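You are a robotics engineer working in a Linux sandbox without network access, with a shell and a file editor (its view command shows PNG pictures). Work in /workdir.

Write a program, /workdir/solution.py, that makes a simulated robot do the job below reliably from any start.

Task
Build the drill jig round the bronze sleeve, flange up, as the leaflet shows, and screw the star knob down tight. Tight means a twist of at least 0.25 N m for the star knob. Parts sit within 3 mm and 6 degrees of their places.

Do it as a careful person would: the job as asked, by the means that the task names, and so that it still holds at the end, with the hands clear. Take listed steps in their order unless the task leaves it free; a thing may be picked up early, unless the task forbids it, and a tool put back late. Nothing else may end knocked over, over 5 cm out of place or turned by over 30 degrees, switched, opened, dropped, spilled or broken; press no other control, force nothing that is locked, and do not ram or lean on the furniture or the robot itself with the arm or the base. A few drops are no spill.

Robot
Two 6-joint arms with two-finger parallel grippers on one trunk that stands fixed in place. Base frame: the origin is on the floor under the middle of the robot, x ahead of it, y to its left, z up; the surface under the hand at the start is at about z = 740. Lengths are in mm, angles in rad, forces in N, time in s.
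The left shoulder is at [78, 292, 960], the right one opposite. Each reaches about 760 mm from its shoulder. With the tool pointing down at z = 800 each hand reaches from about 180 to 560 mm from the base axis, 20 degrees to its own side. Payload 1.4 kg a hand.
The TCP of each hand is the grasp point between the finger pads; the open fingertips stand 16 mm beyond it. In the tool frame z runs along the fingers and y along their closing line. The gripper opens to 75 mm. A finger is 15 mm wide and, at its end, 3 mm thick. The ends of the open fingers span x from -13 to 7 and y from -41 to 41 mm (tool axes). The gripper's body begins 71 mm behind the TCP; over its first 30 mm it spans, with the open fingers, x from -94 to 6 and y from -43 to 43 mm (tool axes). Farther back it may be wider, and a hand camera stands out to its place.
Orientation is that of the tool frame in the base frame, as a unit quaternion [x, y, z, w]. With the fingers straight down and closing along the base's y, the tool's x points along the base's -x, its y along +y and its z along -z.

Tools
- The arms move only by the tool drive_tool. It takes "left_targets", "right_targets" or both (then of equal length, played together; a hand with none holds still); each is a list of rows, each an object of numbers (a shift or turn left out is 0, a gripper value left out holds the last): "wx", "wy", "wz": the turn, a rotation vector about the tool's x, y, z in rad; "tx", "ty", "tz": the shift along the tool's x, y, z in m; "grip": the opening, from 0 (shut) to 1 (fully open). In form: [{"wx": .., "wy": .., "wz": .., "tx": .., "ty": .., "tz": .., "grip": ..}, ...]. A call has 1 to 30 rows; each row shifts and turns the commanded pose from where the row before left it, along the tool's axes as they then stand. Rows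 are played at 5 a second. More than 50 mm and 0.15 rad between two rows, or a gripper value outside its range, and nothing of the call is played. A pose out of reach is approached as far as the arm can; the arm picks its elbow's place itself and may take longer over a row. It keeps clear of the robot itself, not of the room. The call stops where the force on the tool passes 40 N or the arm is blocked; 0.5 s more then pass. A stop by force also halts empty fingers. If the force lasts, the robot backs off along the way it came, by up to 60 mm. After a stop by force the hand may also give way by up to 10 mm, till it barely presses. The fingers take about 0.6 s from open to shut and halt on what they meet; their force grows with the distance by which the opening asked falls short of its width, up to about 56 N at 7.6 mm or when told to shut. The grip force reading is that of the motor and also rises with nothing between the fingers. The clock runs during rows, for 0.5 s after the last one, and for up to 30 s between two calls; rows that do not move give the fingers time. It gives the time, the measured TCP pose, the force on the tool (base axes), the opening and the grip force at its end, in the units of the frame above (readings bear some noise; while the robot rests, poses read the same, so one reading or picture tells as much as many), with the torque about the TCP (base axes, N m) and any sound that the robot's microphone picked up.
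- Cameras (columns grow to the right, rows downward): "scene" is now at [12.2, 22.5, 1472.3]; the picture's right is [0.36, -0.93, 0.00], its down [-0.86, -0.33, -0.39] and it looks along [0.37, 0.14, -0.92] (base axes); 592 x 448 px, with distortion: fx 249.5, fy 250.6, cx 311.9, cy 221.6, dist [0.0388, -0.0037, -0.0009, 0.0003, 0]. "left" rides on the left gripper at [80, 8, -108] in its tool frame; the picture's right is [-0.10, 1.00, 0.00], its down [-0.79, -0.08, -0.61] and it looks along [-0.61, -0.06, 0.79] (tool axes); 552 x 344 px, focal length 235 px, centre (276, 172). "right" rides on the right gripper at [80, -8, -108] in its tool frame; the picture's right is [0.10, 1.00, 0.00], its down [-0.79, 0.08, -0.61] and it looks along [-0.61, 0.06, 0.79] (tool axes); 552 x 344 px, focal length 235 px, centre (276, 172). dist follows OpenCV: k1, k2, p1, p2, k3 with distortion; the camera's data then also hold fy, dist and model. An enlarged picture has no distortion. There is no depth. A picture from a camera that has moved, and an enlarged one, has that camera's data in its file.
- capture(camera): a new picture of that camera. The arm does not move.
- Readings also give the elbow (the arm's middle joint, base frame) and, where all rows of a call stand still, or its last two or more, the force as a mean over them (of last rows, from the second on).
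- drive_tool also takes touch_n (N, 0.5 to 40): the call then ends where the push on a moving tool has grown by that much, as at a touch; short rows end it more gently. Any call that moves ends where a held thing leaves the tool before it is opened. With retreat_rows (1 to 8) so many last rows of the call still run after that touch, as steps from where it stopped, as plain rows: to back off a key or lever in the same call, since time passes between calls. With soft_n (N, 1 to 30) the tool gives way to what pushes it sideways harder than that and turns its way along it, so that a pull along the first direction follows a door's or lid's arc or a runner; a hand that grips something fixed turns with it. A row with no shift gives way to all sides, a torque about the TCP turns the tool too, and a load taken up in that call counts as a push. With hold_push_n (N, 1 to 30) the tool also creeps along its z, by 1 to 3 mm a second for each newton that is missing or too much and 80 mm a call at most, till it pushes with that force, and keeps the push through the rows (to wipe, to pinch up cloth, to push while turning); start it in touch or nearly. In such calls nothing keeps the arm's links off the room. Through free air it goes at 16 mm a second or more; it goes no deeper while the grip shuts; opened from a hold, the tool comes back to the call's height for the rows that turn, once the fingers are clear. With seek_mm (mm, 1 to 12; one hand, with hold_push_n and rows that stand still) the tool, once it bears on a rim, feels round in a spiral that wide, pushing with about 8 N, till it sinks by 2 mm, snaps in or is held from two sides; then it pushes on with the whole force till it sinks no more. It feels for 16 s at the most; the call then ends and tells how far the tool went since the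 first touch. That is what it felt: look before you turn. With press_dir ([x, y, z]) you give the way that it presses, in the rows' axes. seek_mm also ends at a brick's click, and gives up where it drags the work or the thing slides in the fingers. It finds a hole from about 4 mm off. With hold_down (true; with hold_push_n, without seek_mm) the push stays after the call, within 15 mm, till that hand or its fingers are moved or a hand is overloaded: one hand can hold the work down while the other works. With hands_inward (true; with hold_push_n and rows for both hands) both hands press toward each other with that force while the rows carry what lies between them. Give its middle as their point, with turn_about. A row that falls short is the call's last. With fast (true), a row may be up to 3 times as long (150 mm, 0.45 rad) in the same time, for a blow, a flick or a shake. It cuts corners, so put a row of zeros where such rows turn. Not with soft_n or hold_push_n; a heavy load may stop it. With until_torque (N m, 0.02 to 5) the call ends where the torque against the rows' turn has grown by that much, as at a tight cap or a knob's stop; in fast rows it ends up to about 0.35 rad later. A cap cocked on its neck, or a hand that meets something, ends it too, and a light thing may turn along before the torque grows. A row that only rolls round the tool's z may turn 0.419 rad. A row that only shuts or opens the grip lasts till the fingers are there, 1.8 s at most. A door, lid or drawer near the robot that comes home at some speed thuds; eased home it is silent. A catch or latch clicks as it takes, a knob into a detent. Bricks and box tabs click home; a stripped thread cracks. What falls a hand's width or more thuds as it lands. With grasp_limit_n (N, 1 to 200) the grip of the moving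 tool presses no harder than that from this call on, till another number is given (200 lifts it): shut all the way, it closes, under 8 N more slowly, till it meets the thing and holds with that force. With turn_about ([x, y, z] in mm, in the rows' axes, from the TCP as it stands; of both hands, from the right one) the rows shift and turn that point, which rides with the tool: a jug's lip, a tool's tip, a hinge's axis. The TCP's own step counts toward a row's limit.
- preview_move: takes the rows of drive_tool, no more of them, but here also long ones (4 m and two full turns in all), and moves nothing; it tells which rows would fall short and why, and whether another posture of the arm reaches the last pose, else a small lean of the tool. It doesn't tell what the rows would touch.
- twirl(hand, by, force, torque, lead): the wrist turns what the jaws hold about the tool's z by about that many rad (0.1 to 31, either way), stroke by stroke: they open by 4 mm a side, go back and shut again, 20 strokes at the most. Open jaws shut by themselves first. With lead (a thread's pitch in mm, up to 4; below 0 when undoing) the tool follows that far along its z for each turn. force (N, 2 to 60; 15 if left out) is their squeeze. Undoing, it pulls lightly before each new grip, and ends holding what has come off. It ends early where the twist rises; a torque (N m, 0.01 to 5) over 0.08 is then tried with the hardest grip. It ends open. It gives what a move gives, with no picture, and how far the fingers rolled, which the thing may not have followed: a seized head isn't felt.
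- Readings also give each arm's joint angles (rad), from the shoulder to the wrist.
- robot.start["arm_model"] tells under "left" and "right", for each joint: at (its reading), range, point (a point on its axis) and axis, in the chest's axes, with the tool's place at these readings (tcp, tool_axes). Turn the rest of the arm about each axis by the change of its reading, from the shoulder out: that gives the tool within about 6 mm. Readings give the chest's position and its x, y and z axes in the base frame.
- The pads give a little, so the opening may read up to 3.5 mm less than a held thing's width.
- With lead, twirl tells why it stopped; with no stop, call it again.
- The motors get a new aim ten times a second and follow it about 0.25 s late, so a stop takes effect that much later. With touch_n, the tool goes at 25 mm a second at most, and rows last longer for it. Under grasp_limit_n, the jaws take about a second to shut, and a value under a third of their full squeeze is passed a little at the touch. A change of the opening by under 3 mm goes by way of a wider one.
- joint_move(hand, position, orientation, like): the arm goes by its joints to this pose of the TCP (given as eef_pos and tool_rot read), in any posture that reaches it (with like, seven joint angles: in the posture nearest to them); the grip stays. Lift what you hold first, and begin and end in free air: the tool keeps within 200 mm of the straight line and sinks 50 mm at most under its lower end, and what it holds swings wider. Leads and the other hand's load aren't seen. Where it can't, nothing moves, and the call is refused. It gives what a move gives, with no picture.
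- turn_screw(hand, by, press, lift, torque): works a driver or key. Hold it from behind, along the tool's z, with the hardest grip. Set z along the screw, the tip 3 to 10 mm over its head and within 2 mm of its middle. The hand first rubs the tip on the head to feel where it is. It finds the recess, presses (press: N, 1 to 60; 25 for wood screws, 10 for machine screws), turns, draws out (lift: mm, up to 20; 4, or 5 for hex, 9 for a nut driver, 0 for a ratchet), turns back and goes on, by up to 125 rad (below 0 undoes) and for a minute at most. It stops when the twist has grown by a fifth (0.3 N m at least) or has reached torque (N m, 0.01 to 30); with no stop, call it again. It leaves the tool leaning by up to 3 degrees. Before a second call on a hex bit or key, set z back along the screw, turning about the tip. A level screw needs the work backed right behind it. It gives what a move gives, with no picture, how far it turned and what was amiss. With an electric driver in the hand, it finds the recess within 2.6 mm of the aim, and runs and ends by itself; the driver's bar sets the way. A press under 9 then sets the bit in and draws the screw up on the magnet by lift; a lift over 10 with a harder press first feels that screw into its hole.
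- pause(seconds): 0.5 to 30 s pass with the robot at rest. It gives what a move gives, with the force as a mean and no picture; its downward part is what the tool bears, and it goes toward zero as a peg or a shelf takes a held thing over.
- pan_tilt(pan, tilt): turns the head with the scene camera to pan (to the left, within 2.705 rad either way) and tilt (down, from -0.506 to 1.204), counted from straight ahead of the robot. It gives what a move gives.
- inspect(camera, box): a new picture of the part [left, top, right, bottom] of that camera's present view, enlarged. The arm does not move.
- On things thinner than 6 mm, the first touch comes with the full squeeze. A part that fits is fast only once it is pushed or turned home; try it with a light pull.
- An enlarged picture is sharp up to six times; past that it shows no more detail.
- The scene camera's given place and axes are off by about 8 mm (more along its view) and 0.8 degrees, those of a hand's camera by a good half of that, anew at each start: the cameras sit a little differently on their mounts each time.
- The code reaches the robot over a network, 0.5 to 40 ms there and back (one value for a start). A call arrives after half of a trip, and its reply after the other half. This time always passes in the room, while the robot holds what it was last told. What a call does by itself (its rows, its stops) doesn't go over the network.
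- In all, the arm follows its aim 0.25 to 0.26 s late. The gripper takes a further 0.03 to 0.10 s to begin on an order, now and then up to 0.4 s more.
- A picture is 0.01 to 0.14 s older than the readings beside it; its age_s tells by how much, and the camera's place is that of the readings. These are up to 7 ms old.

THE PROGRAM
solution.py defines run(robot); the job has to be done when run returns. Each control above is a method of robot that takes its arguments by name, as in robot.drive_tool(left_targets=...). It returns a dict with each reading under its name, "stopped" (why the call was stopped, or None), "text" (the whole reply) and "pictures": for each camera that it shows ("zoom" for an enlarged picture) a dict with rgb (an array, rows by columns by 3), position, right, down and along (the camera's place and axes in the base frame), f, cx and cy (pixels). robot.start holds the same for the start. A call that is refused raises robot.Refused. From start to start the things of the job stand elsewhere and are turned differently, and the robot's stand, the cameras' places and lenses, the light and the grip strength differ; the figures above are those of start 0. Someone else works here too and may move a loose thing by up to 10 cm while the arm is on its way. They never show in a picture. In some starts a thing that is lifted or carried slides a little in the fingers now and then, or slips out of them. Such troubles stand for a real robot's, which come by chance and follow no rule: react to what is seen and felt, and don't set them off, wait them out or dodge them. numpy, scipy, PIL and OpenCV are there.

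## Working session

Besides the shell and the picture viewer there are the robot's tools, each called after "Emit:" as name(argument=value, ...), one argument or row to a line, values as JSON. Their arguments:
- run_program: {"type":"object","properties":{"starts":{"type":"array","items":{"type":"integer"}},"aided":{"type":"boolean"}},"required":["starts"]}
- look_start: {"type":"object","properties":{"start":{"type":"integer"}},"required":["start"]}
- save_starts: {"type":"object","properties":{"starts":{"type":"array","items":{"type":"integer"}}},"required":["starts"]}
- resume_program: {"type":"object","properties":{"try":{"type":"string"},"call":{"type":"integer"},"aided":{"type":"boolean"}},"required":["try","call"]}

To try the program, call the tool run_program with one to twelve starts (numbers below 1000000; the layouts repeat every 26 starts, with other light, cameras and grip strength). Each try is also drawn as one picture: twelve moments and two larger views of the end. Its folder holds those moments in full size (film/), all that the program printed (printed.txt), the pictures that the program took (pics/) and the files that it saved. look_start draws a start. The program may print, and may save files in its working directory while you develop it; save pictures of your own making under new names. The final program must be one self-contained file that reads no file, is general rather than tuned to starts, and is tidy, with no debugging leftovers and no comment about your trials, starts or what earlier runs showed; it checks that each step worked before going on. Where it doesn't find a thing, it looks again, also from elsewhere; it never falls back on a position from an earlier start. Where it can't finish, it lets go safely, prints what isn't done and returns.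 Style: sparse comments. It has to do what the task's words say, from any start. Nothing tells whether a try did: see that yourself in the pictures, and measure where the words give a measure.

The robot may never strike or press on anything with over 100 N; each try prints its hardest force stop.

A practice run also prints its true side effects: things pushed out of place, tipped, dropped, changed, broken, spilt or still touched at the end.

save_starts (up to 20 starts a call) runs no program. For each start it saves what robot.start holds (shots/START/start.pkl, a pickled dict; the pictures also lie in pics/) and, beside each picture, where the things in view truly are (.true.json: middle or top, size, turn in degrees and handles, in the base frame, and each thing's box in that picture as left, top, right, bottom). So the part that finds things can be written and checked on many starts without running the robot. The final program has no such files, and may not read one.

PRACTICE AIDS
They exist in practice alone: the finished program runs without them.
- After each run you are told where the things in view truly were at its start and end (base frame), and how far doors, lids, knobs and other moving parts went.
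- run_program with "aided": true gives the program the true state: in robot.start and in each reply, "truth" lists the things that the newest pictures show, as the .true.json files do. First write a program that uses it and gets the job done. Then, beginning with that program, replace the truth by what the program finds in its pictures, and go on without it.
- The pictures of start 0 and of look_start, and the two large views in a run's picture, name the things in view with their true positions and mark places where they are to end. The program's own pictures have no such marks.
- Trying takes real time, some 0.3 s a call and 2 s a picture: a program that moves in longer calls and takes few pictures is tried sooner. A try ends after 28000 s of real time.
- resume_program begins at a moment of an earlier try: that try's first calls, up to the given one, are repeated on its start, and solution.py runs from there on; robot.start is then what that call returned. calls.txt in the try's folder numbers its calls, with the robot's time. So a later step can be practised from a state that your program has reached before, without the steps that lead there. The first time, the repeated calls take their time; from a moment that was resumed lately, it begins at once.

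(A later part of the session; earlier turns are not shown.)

Emit:
run_program(
  starts=[16,17,18,19,21,22,23,37],
)

```text
start 16: the program ran to its end; ended at 1649 s after 710 calls; force stops 0; side effects: none; picture: runs/032_start16/film.png
truly, at the start (base frame, mm): jig base middle [486.0, 239.0, 814.0], turned -169.0 degrees; rest ring middle [379.0, 401.0, 746.0], turned 58.0 degrees; bronze sleeve middle [630.0, 453.0, 771.0], turned -54.0 degrees; guide pillar middle [468.0, -33.0, 796.0], turned -67.0 degrees; drill bush middle [482.0, 115.0, 752.0], turned 135.0 degrees; guide pillar middle [490.0, -84.0, 796.0], turned -67.0 degrees; drill bush middle [359.0, 18.0, 752.0], turned 63.0 degrees; bush plate middle [623.0, 221.0, 746.0], turned 95.0 degrees; clamping collar middle [485.0, 56.0, 753.0], turned -82.0 degrees; star knob middle [677.0, -74.0, 753.0], turned -83.0 degrees; pillar holder middle [500.0, -110.0, 750.0], turned -67.0 degrees
truly, at the end (base frame, mm): jig base middle [425.0, 226.0, 814.0], turned -169.0 degrees; rest ring middle [425.0, 226.0, 766.0], turned -21.0 degrees; bronze sleeve middle [425.0, 226.0, 803.0], turned -73.0 degrees; guide pillar middle [480.0, 237.0, 796.0], turned -35.0 degrees; drill bush middle [402.0, 222.0, 847.0], turned -5.0 degrees; guide pillar middle [370.0, 215.0, 796.0], turned -49.0 degrees; drill bush middle [447.0, 230.0, 847.0], turned 102.0 degrees; bush plate middle [424.0, 226.0, 840.0], turned -169.0 degrees; clamping collar middle [425.0, 226.0, 859.0], turned -27.0 degrees; star knob middle [425.0, 226.0, 885.0], turned -62.0 degrees

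start 17: the program ran to its end; ended at 1634 s after 678 calls; force stops 0; side effects: none; picture: runs/032_start17/film.png
truly, at the start (base frame, mm): jig base middle [319.0, 440.0, 814.0], turned -17.0 degrees; rest ring middle [464.0, 564.0, 746.0], turned 45.0 degrees; bronze sleeve middle [420.0, 136.0, 771.0], turned -81.0 degrees; guide pillar middle [477.0, 46.0, 796.0], turned -81.0 degrees; drill bush middle [319.0, -84.0, 752.0], turned 93.0 degrees; guide pillar middle [486.0, -9.0, 796.0], turned -81.0 degrees; drill bush middle [582.0, 154.0, 752.0], turned -7.0 degrees; bush plate middle [511.0, 357.0, 746.0], turned 77.0 degrees; clamping collar middle [719.0, -30.0, 753.0], turned 73.0 degrees; star knob middle [365.0, -13.0, 753.0], turned 6.0 degrees; pillar holder middle [490.0, -37.0, 750.0], turned -81.0 degrees
truly, at the end (base frame, mm): jig base middle [319.0, 440.0, 814.0], turned -17.0 degrees; rest ring middle [319.0, 439.0, 766.0], turned 134.0 degrees; bronze sleeve middle [319.0, 439.0, 803.0], turned -24.0 degrees; guide pillar middle [266.0, 456.0, 796.0], turned 58.0 degrees; drill bush middle [298.0, 446.0, 847.0], turned -31.0 degrees; guide pillar middle [373.0, 423.0, 796.0], turned 73.0 degrees; drill bush middle [341.0, 433.0, 847.0], turned 128.0 degrees; bush plate middle [319.0, 440.0, 840.0], turned -17.0 degrees; clamping collar middle [319.0, 440.0, 859.0], turned 31.0 degrees; star knob middle [319.0, 440.0, 885.0], turned 105.0 degrees

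start 18: the program ran to its end; ended at 1813 s after 798 calls; force stops 0; side effects: none; picture: runs/032_start18/film.png
truly, at the start (base frame, mm): jig base middle [319.0, 104.0, 814.0], turned -7.0 degrees; rest ring middle [547.0, 213.0, 746.0], turned 31.0 degrees; bronze sleeve middle [313.0, 239.0, 771.0], turned -105.0 degrees; guide pillar middle [490.0, -97.0, 796.0], turned -98.0 degrees; drill bush middle [627.0, -22.0, 752.0], turned -158.0 degrees; guide pillar middle [482.0, -152.0, 796.0], turned -98.0 degrees; drill bush middle [451.0, 81.0, 752.0], turned -58.0 degrees; bush plate middle [533.0, 336.0, 746.0], turned 44.0 degrees; clamping collar middle [337.0, -28.0, 753.0], turned 69.0 degrees; star knob middle [285.0, -122.0, 753.0], turned 7.0 degrees; pillar holder middle [478.0, -180.0, 750.0], turned -98.0 degrees
truly, at the end (base frame, mm): jig base middle [319.0, 104.0, 814.0], turned -7.0 degrees; rest ring middle [319.0, 103.0, 766.0], turned 115.0 degrees; bronze sleeve middle [318.0, 105.0, 803.0], turned -126.0 degrees; guide pillar middle [263.0, 111.0, 796.0], turned -170.0 degrees; guide pillar middle [374.0, 97.0, 796.0], turned -95.0 degrees; drill bush middle [296.0, 107.0, 847.0], turned 101.0 degrees; bush plate middle [318.0, 104.0, 840.0], turned -7.0 degrees; clamping collar middle [319.0, 105.0, 859.0], turned 63.0 degrees; star knob middle [319.0, 104.0, 885.0], turned 161.0 degrees
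SETBACK the plate slipped out 698.8

start 19: the program ran to its end; ended at 1748 s after 755 calls; force stops 0; side effects: none; picture: runs/032_start19/film.png
truly, at the start (base frame, mm): jig base middle [371.0, 191.0, 814.0], turned 56.0 degrees; rest ring middle [641.0, 59.0, 746.0], turned -164.0 degrees; bronze sleeve middle [355.0, 372.0, 771.0], turned -40.0 degrees; guide pillar middle [524.0, -13.0, 796.0], turned -66.0 degrees; drill bush middle [495.0, -224.0, 752.0], turned 121.0 degrees; guide pillar middle [547.0, -64.0, 796.0], turned -66.0 degrees; drill bush middle [472.0, -315.0, 752.0], turned 93.0 degrees; bush plate middle [531.0, 373.0, 746.0], turned -77.0 degrees; clamping collar middle [419.0, 69.0, 753.0], turned -77.0 degrees; star knob middle [443.0, -92.0, 753.0], turned -109.0 degrees; pillar holder middle [558.0, -90.0, 750.0], turned -66.0 degrees
truly, at the end (base frame, mm): jig base middle [371.0, 191.0, 814.0], turned 56.0 degrees; rest ring middle [371.0, 190.0, 766.0], turned -170.0 degrees; bronze sleeve middle [370.0, 191.0, 803.0], turned -75.0 degrees; guide pillar middle [402.0, 237.0, 796.0], turned -140.0 degrees; drill bush middle [383.0, 209.0, 847.0], turned -140.0 degrees; guide pillar middle [339.0, 144.0, 796.0], turned -34.0 degrees; drill bush middle [357.0, 172.0, 847.0], turned 150.0 degrees; bush plate middle [370.0, 190.0, 840.0], turned 55.0 degrees; clamping collar middle [370.0, 191.0, 859.0], turned -23.0 degrees; star knob middle [371.0, 191.0, 885.0], turned -4.0 degrees

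start 21: the program ran to its end; ended at 1536 s after 626 calls; force stops 0; side effects: none; picture: runs/032_start21/film.png
truly, at the start (base frame, mm): jig base middle [318.0, -197.0, 814.0], turned 113.0 degrees; rest ring middle [273.0, -59.0, 746.0], turned 20.0 degrees; bronze sleeve middle [437.0, 143.0, 771.0], turned 92.0 degrees; guide pillar middle [479.0, -389.0, 796.0], turned -89.0 degrees; drill bush middle [469.0, -330.0, 752.0], turned -77.0 degrees; guide pillar middle [480.0, -445.0, 796.0], turned -89.0 degrees; drill bush middle [416.0, -234.0, 752.0], turned -81.0 degrees; bush plate middle [510.0, -178.0, 746.0], turned -47.0 degrees; clamping collar middle [594.0, -308.0, 753.0], turned 26.0 degrees; star knob middle [307.0, -548.0, 753.0], turned -170.0 degrees; pillar holder middle [480.0, -473.0, 750.0], turned -89.0 degrees
truly, at the end (base frame, mm): jig base middle [318.0, -197.0, 814.0], turned 112.0 degrees; rest ring middle [318.0, -198.0, 766.0], turned -1.0 degrees; bronze sleeve middle [318.0, -197.0, 803.0], turned 45.0 degrees; guide pillar middle [339.0, -249.0, 796.0], turned -112.0 degrees; drill bush middle [308.0, -177.0, 847.0], turned -40.0 degrees; guide pillar middle [296.0, -145.0, 796.0], turned -37.0 degrees; drill bush middle [326.0, -219.0, 847.0], turned -164.0 degrees; bush plate middle [317.0, -198.0, 840.0], turned -67.0 degrees; clamping collar middle [318.0, -198.0, 859.0], turned -11.0 degrees; star knob middle [318.0, -197.0, 885.0], turned -79.0 degrees; pillar holder middle [480.0, -473.0, 750.0], turned -89.0 degrees
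SETBACK the sleeve slipped out 253.9

start 22: the program ran to its end; ended at 1725 s after 730 calls; force stops 0; side effects: none; picture: runs/032_start22/film.png
truly, at the start (base frame, mm): jig base middle [399.0, -249.0, 814.0], turned -18.0 degrees; rest ring middle [534.0, -37.0, 746.0], turned -159.0 degrees; bronze sleeve middle [429.0, 459.0, 771.0], turned -143.0 degrees; guide pillar middle [530.0, -126.0, 796.0], turned -86.0 degrees; guide pillar middle [534.0, -181.0, 796.0], turned -86.0 degrees; drill bush middle [660.0, -31.0, 752.0], turned 29.0 degrees; bush plate middle [534.0, 263.0, 746.0], turned 73.0 degrees; clamping collar middle [363.0, -108.0, 753.0], turned -51.0 degrees; star knob middle [486.0, 126.0, 753.0], turned -53.0 degrees; pillar holder middle [536.0, -209.0, 750.0], turned -86.0 degrees
truly, at the end (base frame, mm): jig base middle [398.0, -249.0, 814.0], turned -19.0 degrees; rest ring middle [399.0, -249.0, 766.0], turned 92.0 degrees; bronze sleeve middle [398.0, -250.0, 803.0], turned 108.0 degrees; guide pillar middle [451.0, -267.0, 796.0], turned 101.0 degrees; drill bush middle [376.0, -243.0, 847.0], turned 171.0 degrees; guide pillar middle [345.0, -232.0, 796.0], turned -94.0 degrees; drill bush middle [419.0, -257.0, 847.0], turned -51.0 degrees; bush plate middle [398.0, -250.0, 840.0], turned -19.0 degrees; clamping collar middle [398.0, -250.0, 859.0], turned -100.0 degrees; star knob middle [398.0, -249.0, 885.0], turned -92.0 degrees

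start 23: the program ran to its end; ended at 1771 s after 743 calls; force stops 0; side effects: none; picture: runs/032_start23/film.png
truly, at the start (base frame, mm): jig base middle [501.0, 109.0, 814.0], turned 88.0 degrees; rest ring middle [301.0, 263.0, 746.0], turned -76.0 degrees; bronze sleeve middle [358.0, 403.0, 771.0], turned -3.0 degrees; guide pillar middle [535.0, -123.0, 796.0], turned -89.0 degrees; drill bush middle [601.0, -48.0, 752.0], turned -74.0 degrees; guide pillar middle [536.0, -179.0, 796.0], turned -89.0 degrees; drill bush middle [674.0, -102.0, 752.0], turned -154.0 degrees; bush plate middle [503.0, 323.0, 746.0], turned -76.0 degrees; clamping collar middle [357.0, 132.0, 753.0], turned -170.0 degrees; star knob middle [382.0, 59.0, 753.0], turned -143.0 degrees; pillar holder middle [537.0, -207.0, 750.0], turned -89.0 degrees
truly, at the end (base frame, mm): jig base middle [326.0, -63.0, 814.0], turned 88.0 degrees; rest ring middle [326.0, -62.0, 766.0], turned 147.0 degrees; bronze sleeve middle [326.0, -62.0, 803.0], turned -64.0 degrees; guide pillar middle [325.0, -119.0, 796.0], turned -15.0 degrees; drill bush middle [326.0, -40.0, 847.0], turned -15.0 degrees; guide pillar middle [328.0, -7.0, 796.0], turned 120.0 degrees; drill bush middle [325.0, -85.0, 847.0], turned 117.0 degrees; bush plate middle [326.0, -63.0, 840.0], turned -91.0 degrees; clamping collar middle [327.0, -63.0, 859.0], turned -140.0 degrees; star knob middle [326.0, -63.0, 885.0], turned -119.0 degrees

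start 37: the program ran to its end; ended at 1606 s after 702 calls; force stops 0; side effects: none; picture: runs/032_start37/film.png
truly, at the start (base frame, mm): jig base middle [461.0, 186.0, 814.0], turned -35.0 degrees; rest ring middle [332.0, 323.0, 746.0], turned 63.0 degrees; bronze sleeve middle [363.0, 551.0, 771.0], turned -127.0 degrees; guide pillar middle [612.0, 165.0, 796.0], turned -83.0 degrees; drill bush middle [335.0, 51.0, 752.0], turned -117.0 degrees; guide pillar middle [619.0, 109.0, 796.0], turned -83.0 degrees; drill bush middle [538.0, -18.0, 752.0], turned -75.0 degrees; bush plate middle [580.0, 507.0, 746.0], turned 94.0 degrees; clamping collar middle [478.0, 340.0, 753.0], turned 165.0 degrees; star knob middle [422.0, -27.0, 753.0], turned 168.0 degrees
truly, at the end (base frame, mm): jig base middle [383.0, 163.0, 814.0], turned -35.0 degrees; rest ring middle [383.0, 162.0, 766.0], turned 72.0 degrees; bronze sleeve middle [383.0, 163.0, 803.0], turned 167.0 degrees; guide pillar middle [337.0, 195.0, 796.0], turned -95.0 degrees; drill bush middle [364.0, 176.0, 847.0], turned -107.0 degrees; guide pillar middle [428.0, 130.0, 796.0], turned -4.0 degrees; drill bush middle [402.0, 150.0, 847.0], turned -110.0 degrees; bush plate middle [382.0, 163.0, 840.0], turned -35.0 degrees; clamping collar middle [383.0, 163.0, 859.0], turned 129.0 degrees; star knob middle [383.0, 163.0, 885.0], turned -63.0 degrees
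```

```bash
cd /workdir/dev; cat files.txt; wc -l $(cat files.txt); cat build.sh; ls /workdir/runs | tail -20
```

```text
kin.py vis.py parts.py arm.py see.py world.py plan.py job.py dbg.py
   112 kin.py
   291 vis.py
   134 parts.py
   216 arm.py
   221 see.py
   215 world.py
   307 plan.py
   689 job.py
    43 dbg.py
  2228 total
#!/bin/bash
cd /workdir/dev; cat "$@" > ../solution.py; python3 -m pyflakes ../solution.py 2>/dev/null; python3 -c "import ast;ast.parse(open('../solution.py').read())"
027_start37
027_start38
030_start29
030_start37
031_start13
031_start14
031_start15
031_start16
031_start17
031_start18
031_start19
031_start20
032_start16
032_start17
032_start18
032_start19
032_start21
032_start22
032_start23
032_start37
```

```bash
cd /workdir; for d in runs/032_start*; do echo == $d; grep -n "STOP\|ORDER\|SETBACK\|replanned\|drag\|pressed\|tight\|cost\|turn True" $d/log.txt | cut -c1-200; done
```

```text
== runs/032_start16
22:ring left cost 1.4 [-13. -75.] False t 140.3
44:sleeve left cost 2.6 [ 28. -15.] False t 248.9
64:pillar left cost 2.0 [ 20. -30.] False t 368.5
81:pillar left cost 1.0 [ 36. -30.] False t 456.8
87:tight travel -0.1
98:drag plate left cost 3.5 [-46.19  19.13   0.  ] [ 0.4  -0.24 -0.88] []
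102:  pressed [-2.94  0.62 -5.  ]
103:  dragged [-53.81  18.24  -5.7 ]
106:plate left cost 1.6 [20.  0.] False t 620.9
128:bush left cost 0.5 [  0. -15.] False t 718.5
145:bush left cost 2.3 [   0. -135.] False t 812.1
162:collar left cost 1.2 [10. 15.] False t 899.1
186:knob right cost 9.5 [44.  0.] (array([420.,  75.]), array([0., 0., 1.])) t 1035.5
198:knob left cost 0.2 [ 0. 15.] False t 1120.0
282:STOP 1625.9 stopped in row 13 (left hand): the torque grew by the amount asked; the commanded pose is now the measured one []
283:  turn True -0.00 0.080 [  0.75  -0.94 132.3 ] [-0.15, -0.05, -0.03] 40.0
284:  turn True 0.42 0.050 [  0.68  -0.83 132.01] [-0.05, -0.19, 0.27] 40.0
285:  turn True 0.49 -0.002 [  0.67  -0.89 132.02] [0.23, 0.36, 0.26] 40.0
286:  turn True 0.55 -0.049 [  0.8   -0.88 132.03] [0.15, 0.25, 0.36] 40.0
287:  turn True 0.61 -0.099 [  0.52  -0.53 131.94] [0.27, 0.26, 0.36] 40.0
288:  turn True 0.67 -0.143 [  0.49  -0.45 131.95] [0.06, 0.15, 0.45] 40.0
289:  turn True 0.76 -0.187 [  0.6   -0.36 131.85] [0.02, 0.1, 0.52] 40.0
290:  turn True 0.83 -0.229 [  0.55  -0.29 131.86] [0.0, 0.0, 0.59] 40.0
== runs/032_start17
11:ring left cost 1.7 [ -13. -135.] False t 92.2
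31:sleeve left cost 0.0 [  10. -135.] False t 192.7
54:pillar left cost 1.7 [ 20. -90.] False t 300.7
73:pillar left cost 1.2 [ -13. -165.] False t 401.7
92:plate left cost 0.3 [ 10. 180.] False t 513.3
115:bush left cost 1.0 [  0. -30.] False t 603.3
134:bush left cost 2.1 [ -13. -165.] False t 703.9
159:drag collar right cost 6.7 [-101.63  -42.1     0.  ] [ 0.81 -0.01 -0.59] []
163:  pressed [-0.16  1.06 -1.66]
164:  dragged [-116.2   -48.15  -26.57]
168:collar right cost 11.9 [-38.  -0.] (array([320., 125.]), array([0., 0., 1.])) t 941.4
182:collar left cost 0.9 [  10. -165.] False t 1043.3
198:knob left cost 0.2 [  0. -90.] False t 1124.0
283:STOP 1611.8 stopped in row 10 (left hand): the torque grew by the amount asked; the commanded pose is now the measured one []
284:  turn True 0.00 -1.735 [  1.13  -0.08 132.19] [0.07, -0.34, -0.03] 40.1
285:  turn True 0.43 -1.764 [  0.62   0.28 132.08] [-0.12, -0.39, 0.29] 40.1
286:  turn True 0.52 -1.816 [  0.66   0.13 132.06] [-0.06, -0.16, 0.29] 40.3
287:  turn True 0.56 -1.864 [  0.64   0.32 131.95] [-0.03, 0.04, 0.34] 40.1
288:  turn True 0.61 -1.913 [  0.63   0.35 131.94] [-0.06, 0.09, 0.33] 40.1
289:  turn True 0.71 -1.949 [  0.68   0.41 131.94] [0.0, 0.22, 0.44] 40.1
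290:  turn True 0.70 -1.999 [  0.61   0.45 131.93] [-0.13, -0.02, 0.45] 40.1
291:  turn True 0.78 -2.041 [  0.54   0.57 131.94] [-0.28, -0.11, 0.49] 40.1
292:  turn True 0.82 -2.083 [  0.54   0.5  131.84] [-0.32, -0.16, 0.6] 40.1
== runs/032_start18
11:ring left cost 1.7 [-13. 165.] False t 87.8
33:sleeve left cost 0.0 [ 10. 150.] False t 185.2
59:pillar left cost 2.6 [36. 90.] False t 299.4
90:pillar right cost 1.2 [-13. 135.] False t 511.4
111:plate left cost 0.1 [ 10. 180.] False t 654.4
120:STOP 698.8 stopped in row 9 (left hand): the held thing left the tool; the commanded pose is now the measured one []
121:SETBACK the plate slipped out 698.8
125:drag plate right cost 4.9 [ -0. -50.   0.] [ 0.08  0.33 -0.94] ['collar']
127:collar right cost 6.4 [10. 90.] (array([ 370., -125.]), array([0., 0., 1.])) t 751.4
139:drag plate right cost 0.9 [ -0. -50.   0.] [ 0.08  0.33 -0.94] []
143:  pressed [-1.27 -1.01 -1.29]
144:  dragged [ -8.56 -64.66 -12.56]
147:plate left cost 1.5 [  0. 180.] False t 882.9
168:bush left cost 1.8 [-13.  15.] False t 978.6
187:bush left cost 4.8 [ 44. -30.] (array([445., 200.]), array([0., 0., 1.])) t 1083.7
198:tight travel -0.1
200:bush left cost 0.4 [-13. 180.] False t 1154.7
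217:collar left cost 1.1 [ 20. 180.] False t 1238.0
233:knob left cost 0.7 [   0. -165.] False t 1312.3
318:STOP 1789.7 stopped in row 11 (left hand): the torque grew by the amount asked; the commanded pose is now the measured one []
319:  turn True -0.00 -3.080 [  0.37  -1.28 131.32] [-0.13, 0.04, -0.03] 40.1
320:  turn True 0.45 -3.106 [  0.03  -0.87 131.41] [-0.04, 0.04, 0.29] 40.1
321:  turn True 0.51 -3.158 [  0.11  -0.78 131.28] [0.01, -0.03, 0.32] 40.1
322:  turn True 0.58 -3.206 [  0.26  -0.77 131.41] [0.32, 0.25, 0.32] 40.1
323:  turn True 0.64 -3.248 [  0.37  -0.67 131.33] [0.07, 0.05, 0.4] 40.1
324:  turn True 0.72 -3.291 [  0.36  -0.63 131.29] [0.05, 0.07, 0.41] 40.1
325:  turn True 0.75 -3.331 [  0.44  -0.74 131.4 ] [0.03, 0.15, 0.53] 40.1
326:  turn True 0.84 -3.371 [  0.35  -1.17 131.12] [-0.14, 0.2, 0.59] 40.1
== runs/032_start19
11:ring left cost 5.7 [ 44. -30.] (array([395., 500.]), array([0., 0., 1.])) t 95.3
23:ring left cost 1.3 [-13. -90.] False t 163.7
45:sleeve left cost 0.0 [ 10. -75.] False t 271.9
67:pillar left cost 0.9 [  28. -165.] False t 363.9
94:pillar right cost 0.3 [28.  0.] False t 529.9
100:tight travel -0.0
114:plate left cost 0.6 [10.  0.] False t 649.3
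135:bush right cost 4.6 [10. 15.] (array([345., -25.]), array([0., 0., 1.])) t 758.1
148:bush left cost 0.6 [  0. -30.] False t 836.4
169:bush right cost 3.5 [28.  0.] False t 933.6
186:collar left cost 1.2 [10.  0.] False t 1025.5
202:knob right cost 4.0 [10.  0.] (array([370., -25.]), array([0., 0., 1.])) t 1102.6
217:knob left cost 0.3 [  0. -30.] False t 1177.8
318:STOP 1722.4 stopped in row 10 (left hand): the torque grew by the amount asked; the commanded pose is now the measured one []
319:  turn True -0.00 -0.676 [  0.75  -0.49 132.29] [-0.29, -0.28, -0.08] 40.0
320:  turn True 0.41 -0.702 [  0.47  -0.15 132.04] [-0.24, -0.11, 0.22] 40.0
321:  turn True 0.54 -0.744 [  0.39  -0.22 132.1 ] [-0.19, 0.24, 0.27] 40.0
322:  turn True 0.58 -0.788 [  0.49  -0.16 132.03] [0.09, 0.27, 0.31] 40.0
323:  turn True 0.58 -0.836 [  0.62  -0.21 132.1 ] [-0.21, -0.14, 0.39] 40.0
324:  turn True 0.66 -0.884 [  0.49  -0.2  132.03] [-0.26, 0.09, 0.39] 40.0
325:  turn True 0.68 -0.930 [  0.49  -0.03 132.08] [-0.31, 0.01, 0.44] 40.0
326:  turn True 0.79 -0.970 [  0.53   0.01 132.11] [-0.4, 0.07, 0.51] 40.0
327:  turn True 0.83 -1.012 [  0.07   0.01 132.09] [-0.5, -0.3, 0.53] 40.0
328:  turn True 0.91 -1.046 [  0.53  -0.09 132.14] [-0.42, 0.01, 0.59] 40.0
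== runs/032_start21
11:ring right cost 1.3 [-13. -90.] False t 102.5
32:sleeve right cost 3.7 [36. 45.] (array([345.,  25.]), array([0., 0., 1.])) t 193.8
35:sleeve right cost 2.6 [ 28. -75.] False t 230.6
40:SETBACK the sleeve slipped out 253.9
41:STOP 254.6 stopped in row 1 (right hand): the held thing left the tool; the commanded pose is now the measured one []
53:sleeve left cost 3.9 [-18. 180.] (array([320.,  50.]), array([0., 0., 1.])) t 334.2
66:sleeve right cost 0.0 [ 10. -90.] False t 425.3
88:pillar right cost 0.5 [  0. -30.] False t 524.0
94:tight travel -0.1
106:pillar right cost 0.2 [   0. -150.] False t 633.4
123:plate right cost 0.5 [ 10. 180.] False t 718.5
145:bush right cost 2.5 [-13.   0.] False t 813.7
161:tight travel -0.7
163:bush right cost 1.3 [-13. 180.] False t 891.4
180:collar right cost 1.7 [  20. -165.] False t 964.3
196:knob right cost 0.2 [  0. -45.] False t 1037.9
281:STOP 1512.6 stopped in row 10 (right hand): the torque grew by the amount asked; the commanded pose is now the measured one []
282:  turn True -0.00 -0.971 [ -0.24  -0.77 130.92] [-0.05, -0.38, -0.02] 39.9
283:  turn True 0.44 -1.000 [ -0.85  -0.47 130.88] [0.07, -0.17, 0.24] 39.9
284:  turn True 0.54 -1.045 [ -0.77  -0.32 130.94] [-0.27, -0.04, 0.29] 39.9
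285:  turn True 0.58 -1.091 [ -0.84  -0.3  130.92] [-0.1, -0.22, 0.34] 39.9
286:  turn True 0.63 -1.138 [ -0.76  -0.25 130.9 ] [-0.14, -0.08, 0.35] 39.9
287:  turn True 0.67 -1.181 [ -0.84  -0.23 130.89] [-0.12, -0.12, 0.4] 39.9
288:  turn True 0.74 -1.222 [ -0.88  -0.23 130.86] [-0.14, -0.11, 0.51] 39.9
289:  turn True 0.87 -1.261 [ -0.84  -0.13 130.86] [-0.29, 0.13, 0.59] 39.9
== runs/032_start22
11:ring right cost 2.3 [ -13. -120.] False t 94.1
39:sleeve left cost 4.1 [10. 30.] (array([370.,  50.]), array([0., 0., 1.])) t 254.5
52:sleeve right cost 0.0 [  10. -150.] False t 327.7
72:pillar right cost 0.2 [  20. -165.] False t 430.0
91:pillar right cost 0.9 [-13. 150.] False t 531.8
108:plate left cost 4.5 [-13.   0.] (array([370.,  25.]), array([0., 0., 1.])) t 628.4
121:plate right cost 0.1 [ 10. 180.] False t 701.2
145:bush right cost 2.3 [-13. -30.] False t 805.3
162:bush right cost 6.0 [44. 30.] (array([370., -25.]), array([0., 0., 1.])) t 900.1
176:bush right cost 0.4 [-13. 180.] False t 983.4
193:collar right cost 0.9 [ 10. 180.] False t 1061.3
209:knob left cost 4.1 [10.  0.] (array([370.,   0.]), array([0., 0., 1.])) t 1138.7
222:knob right cost 0.3 [   0. -105.] False t 1210.7
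307:STOP 1701.1 stopped in row 12 (right hand): the torque grew by the amount asked; the commanded pose is now the measured one []
308:  turn True 0.00 -2.034 [  0.88   0.42 132.22] [-0.11, 0.08, -0.05] 39.9
309:  turn True 0.44 -2.060 [  0.34   0.59 131.95] [-0.21, -0.35, 0.23] 39.9
310:  turn True 0.54 -2.104 [  0.36   0.55 132.08] [-0.32, -0.3, 0.31] 39.9
311:  turn True 0.64 -2.146 [  0.3    0.71 132.01] [-0.23, 0.08, 0.36] 39.9
312:  turn True 0.71 -2.185 [  0.27   0.7  132.03] [-0.21, 0.18, 0.39] 39.9
313:  turn True 0.73 -2.227 [  0.41   0.81 131.94] [-0.21, 0.09, 0.44] 39.9
314:  turn True 0.73 -2.272 [  0.11   0.95 131.98] [-0.35, -0.21, 0.53] 39.9
315:  turn True 0.88 -2.309 [  0.21   0.92 132.  ] [-0.26, 0.2, 0.54] 39.9
316:  turn True 0.94 -2.340 [  0.18   1.09 132.01] [-0.4, 0.03, 0.66] 39.9
== runs/032_start23
13:knob right cost 3.3 [10.  0.] (array([ 395., -200.]), array([0., 0., 1.])) t 91.2
51:ring left cost 1.7 [-13. 120.] False t 299.4
75:sleeve left cost 0.2 [  20. -135.] False t 419.6
95:pillar right cost 0.8 [ 0. 30.] False t 526.4
101:tight travel -0.0
115:pillar right cost 0.3 [20.  0.] False t 626.2
132:plate left cost 0.4 [ 10. 180.] False t 730.3
158:bush right cost 4.3 [36. 30.] (array([ 445., -350.]), array([0., 0., 1.])) t 869.0
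170:bush right cost 0.4 [-13.   0.] False t 946.7
189:bush right cost 7.0 [44. 15.] (array([ 445., -350.]), array([0., 0., 1.])) t 1029.4
202:bush right cost 1.0 [ -13. -165.] False t 1116.1
219:collar right cost 1.5 [ 20. -15.] False t 1191.5
235:knob right cost 0.2 [0. 0.] False t 1266.2
322:STOP 1746.9 stopped in row 11 (right hand): the torque grew by the amount asked; the commanded pose is now the measured one []
323:  turn True -0.00 -0.189 [ -0.32  -1.26 131.37] [0.04, -0.21, -0.02] 40.3
324:  turn True 0.40 -0.222 [ -0.86  -0.9  131.  ] [0.05, -0.39, 0.27] 40.3
325:  turn True 0.49 -0.275 [ -0.9   -0.93 131.04] [0.07, -0.22, 0.3] 40.3
326:  turn True 0.58 -0.322 [ -0.61  -0.93 131.07] [-0.12, 0.22, 0.29] 40.3
327:  turn True 0.63 -0.362 [ -0.66  -1.02 131.1 ] [-0.16, 0.05, 0.36] 40.3
328:  turn True 0.75 -0.398 [ -0.72  -1.01 131.03] [-0.2, 0.32, 0.45] 40.3
329:  turn True 0.78 -0.441 [ -0.88  -0.88 131.06] [-0.2, 0.15, 0.5] 40.3
330:  turn True 0.80 -0.486 [ -0.9   -0.88 131.  ] [-0.13, -0.18, 0.57] 40.3
== runs/032_start37
23:ring left cost 1.4 [ -13. -135.] False t 144.9
43:sleeve left cost 0.0 [  10. -165.] False t 233.6
63:pillar left cost 0.6 [  28. -165.] False t 342.7
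86:pillar left cost 2.7 [ 36. -90.] False t 447.6
109:plate left cost 7.4 [44.  0.] (array([445., 525.]), array([0., 0., 1.])) t 572.7
110:STOP 583.7 None ["left hand out of reach, approached as far as the arm can: row 1 (row 1: the arm can't take that pose from this posture; short by 7.0 mm and 0.105 rad)"]
124:plate left cost 0.0 [ 10. 180.] False t 664.1
148:bush left cost 2.8 [ 28. 180.] False t 766.1
165:bush left cost 4.1 [ 28. -30.] (array([420., 425.]), array([0., 0., 1.])) t 852.9
177:bush left cost 0.3 [  0. 150.] False t 926.7
183:tight travel -0.1
195:collar left cost 0.9 [ 10. 180.] False t 1012.6
211:knob left cost 0.6 [   0. -120.] False t 1090.5
298:STOP 1582.7 stopped in row 9 (left hand): the torque grew by the amount asked; the commanded pose is now the measured one []
299:  turn True 0.00 -2.237 [  1.15  -0.23 131.09] [-0.07, -0.09, -0.02] 40.1
300:  turn True 0.46 -2.264 [  0.31  -0.04 130.88] [0.27, 0.19, 0.19] 40.1
301:STOP 1587.0 stopped in row 6 (left hand): the torque grew by the amount asked; the commanded pose is now the measured one []
302:  turn True 0.00 -2.477 [  0.84  -0.06 131.01] [-0.2, 0.08, 0.02] 40.1
303:  turn True 0.59 -2.495 [  0.12   0.07 130.72] [-0.1, -0.27, 0.38] 40.1
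304:  turn True 0.73 -2.535 [  0.13   0.08 130.78] [-0.06, 0.15, 0.47] 40.1
305:  turn True 0.82 -2.575 [  0.24  -0.01 130.64] [0.02, 0.17, 0.51] 40.1
306:  turn True 0.86 -2.613 [  0.1    0.05 130.73] [0.05, 0.17, 0.61] 40.1
```

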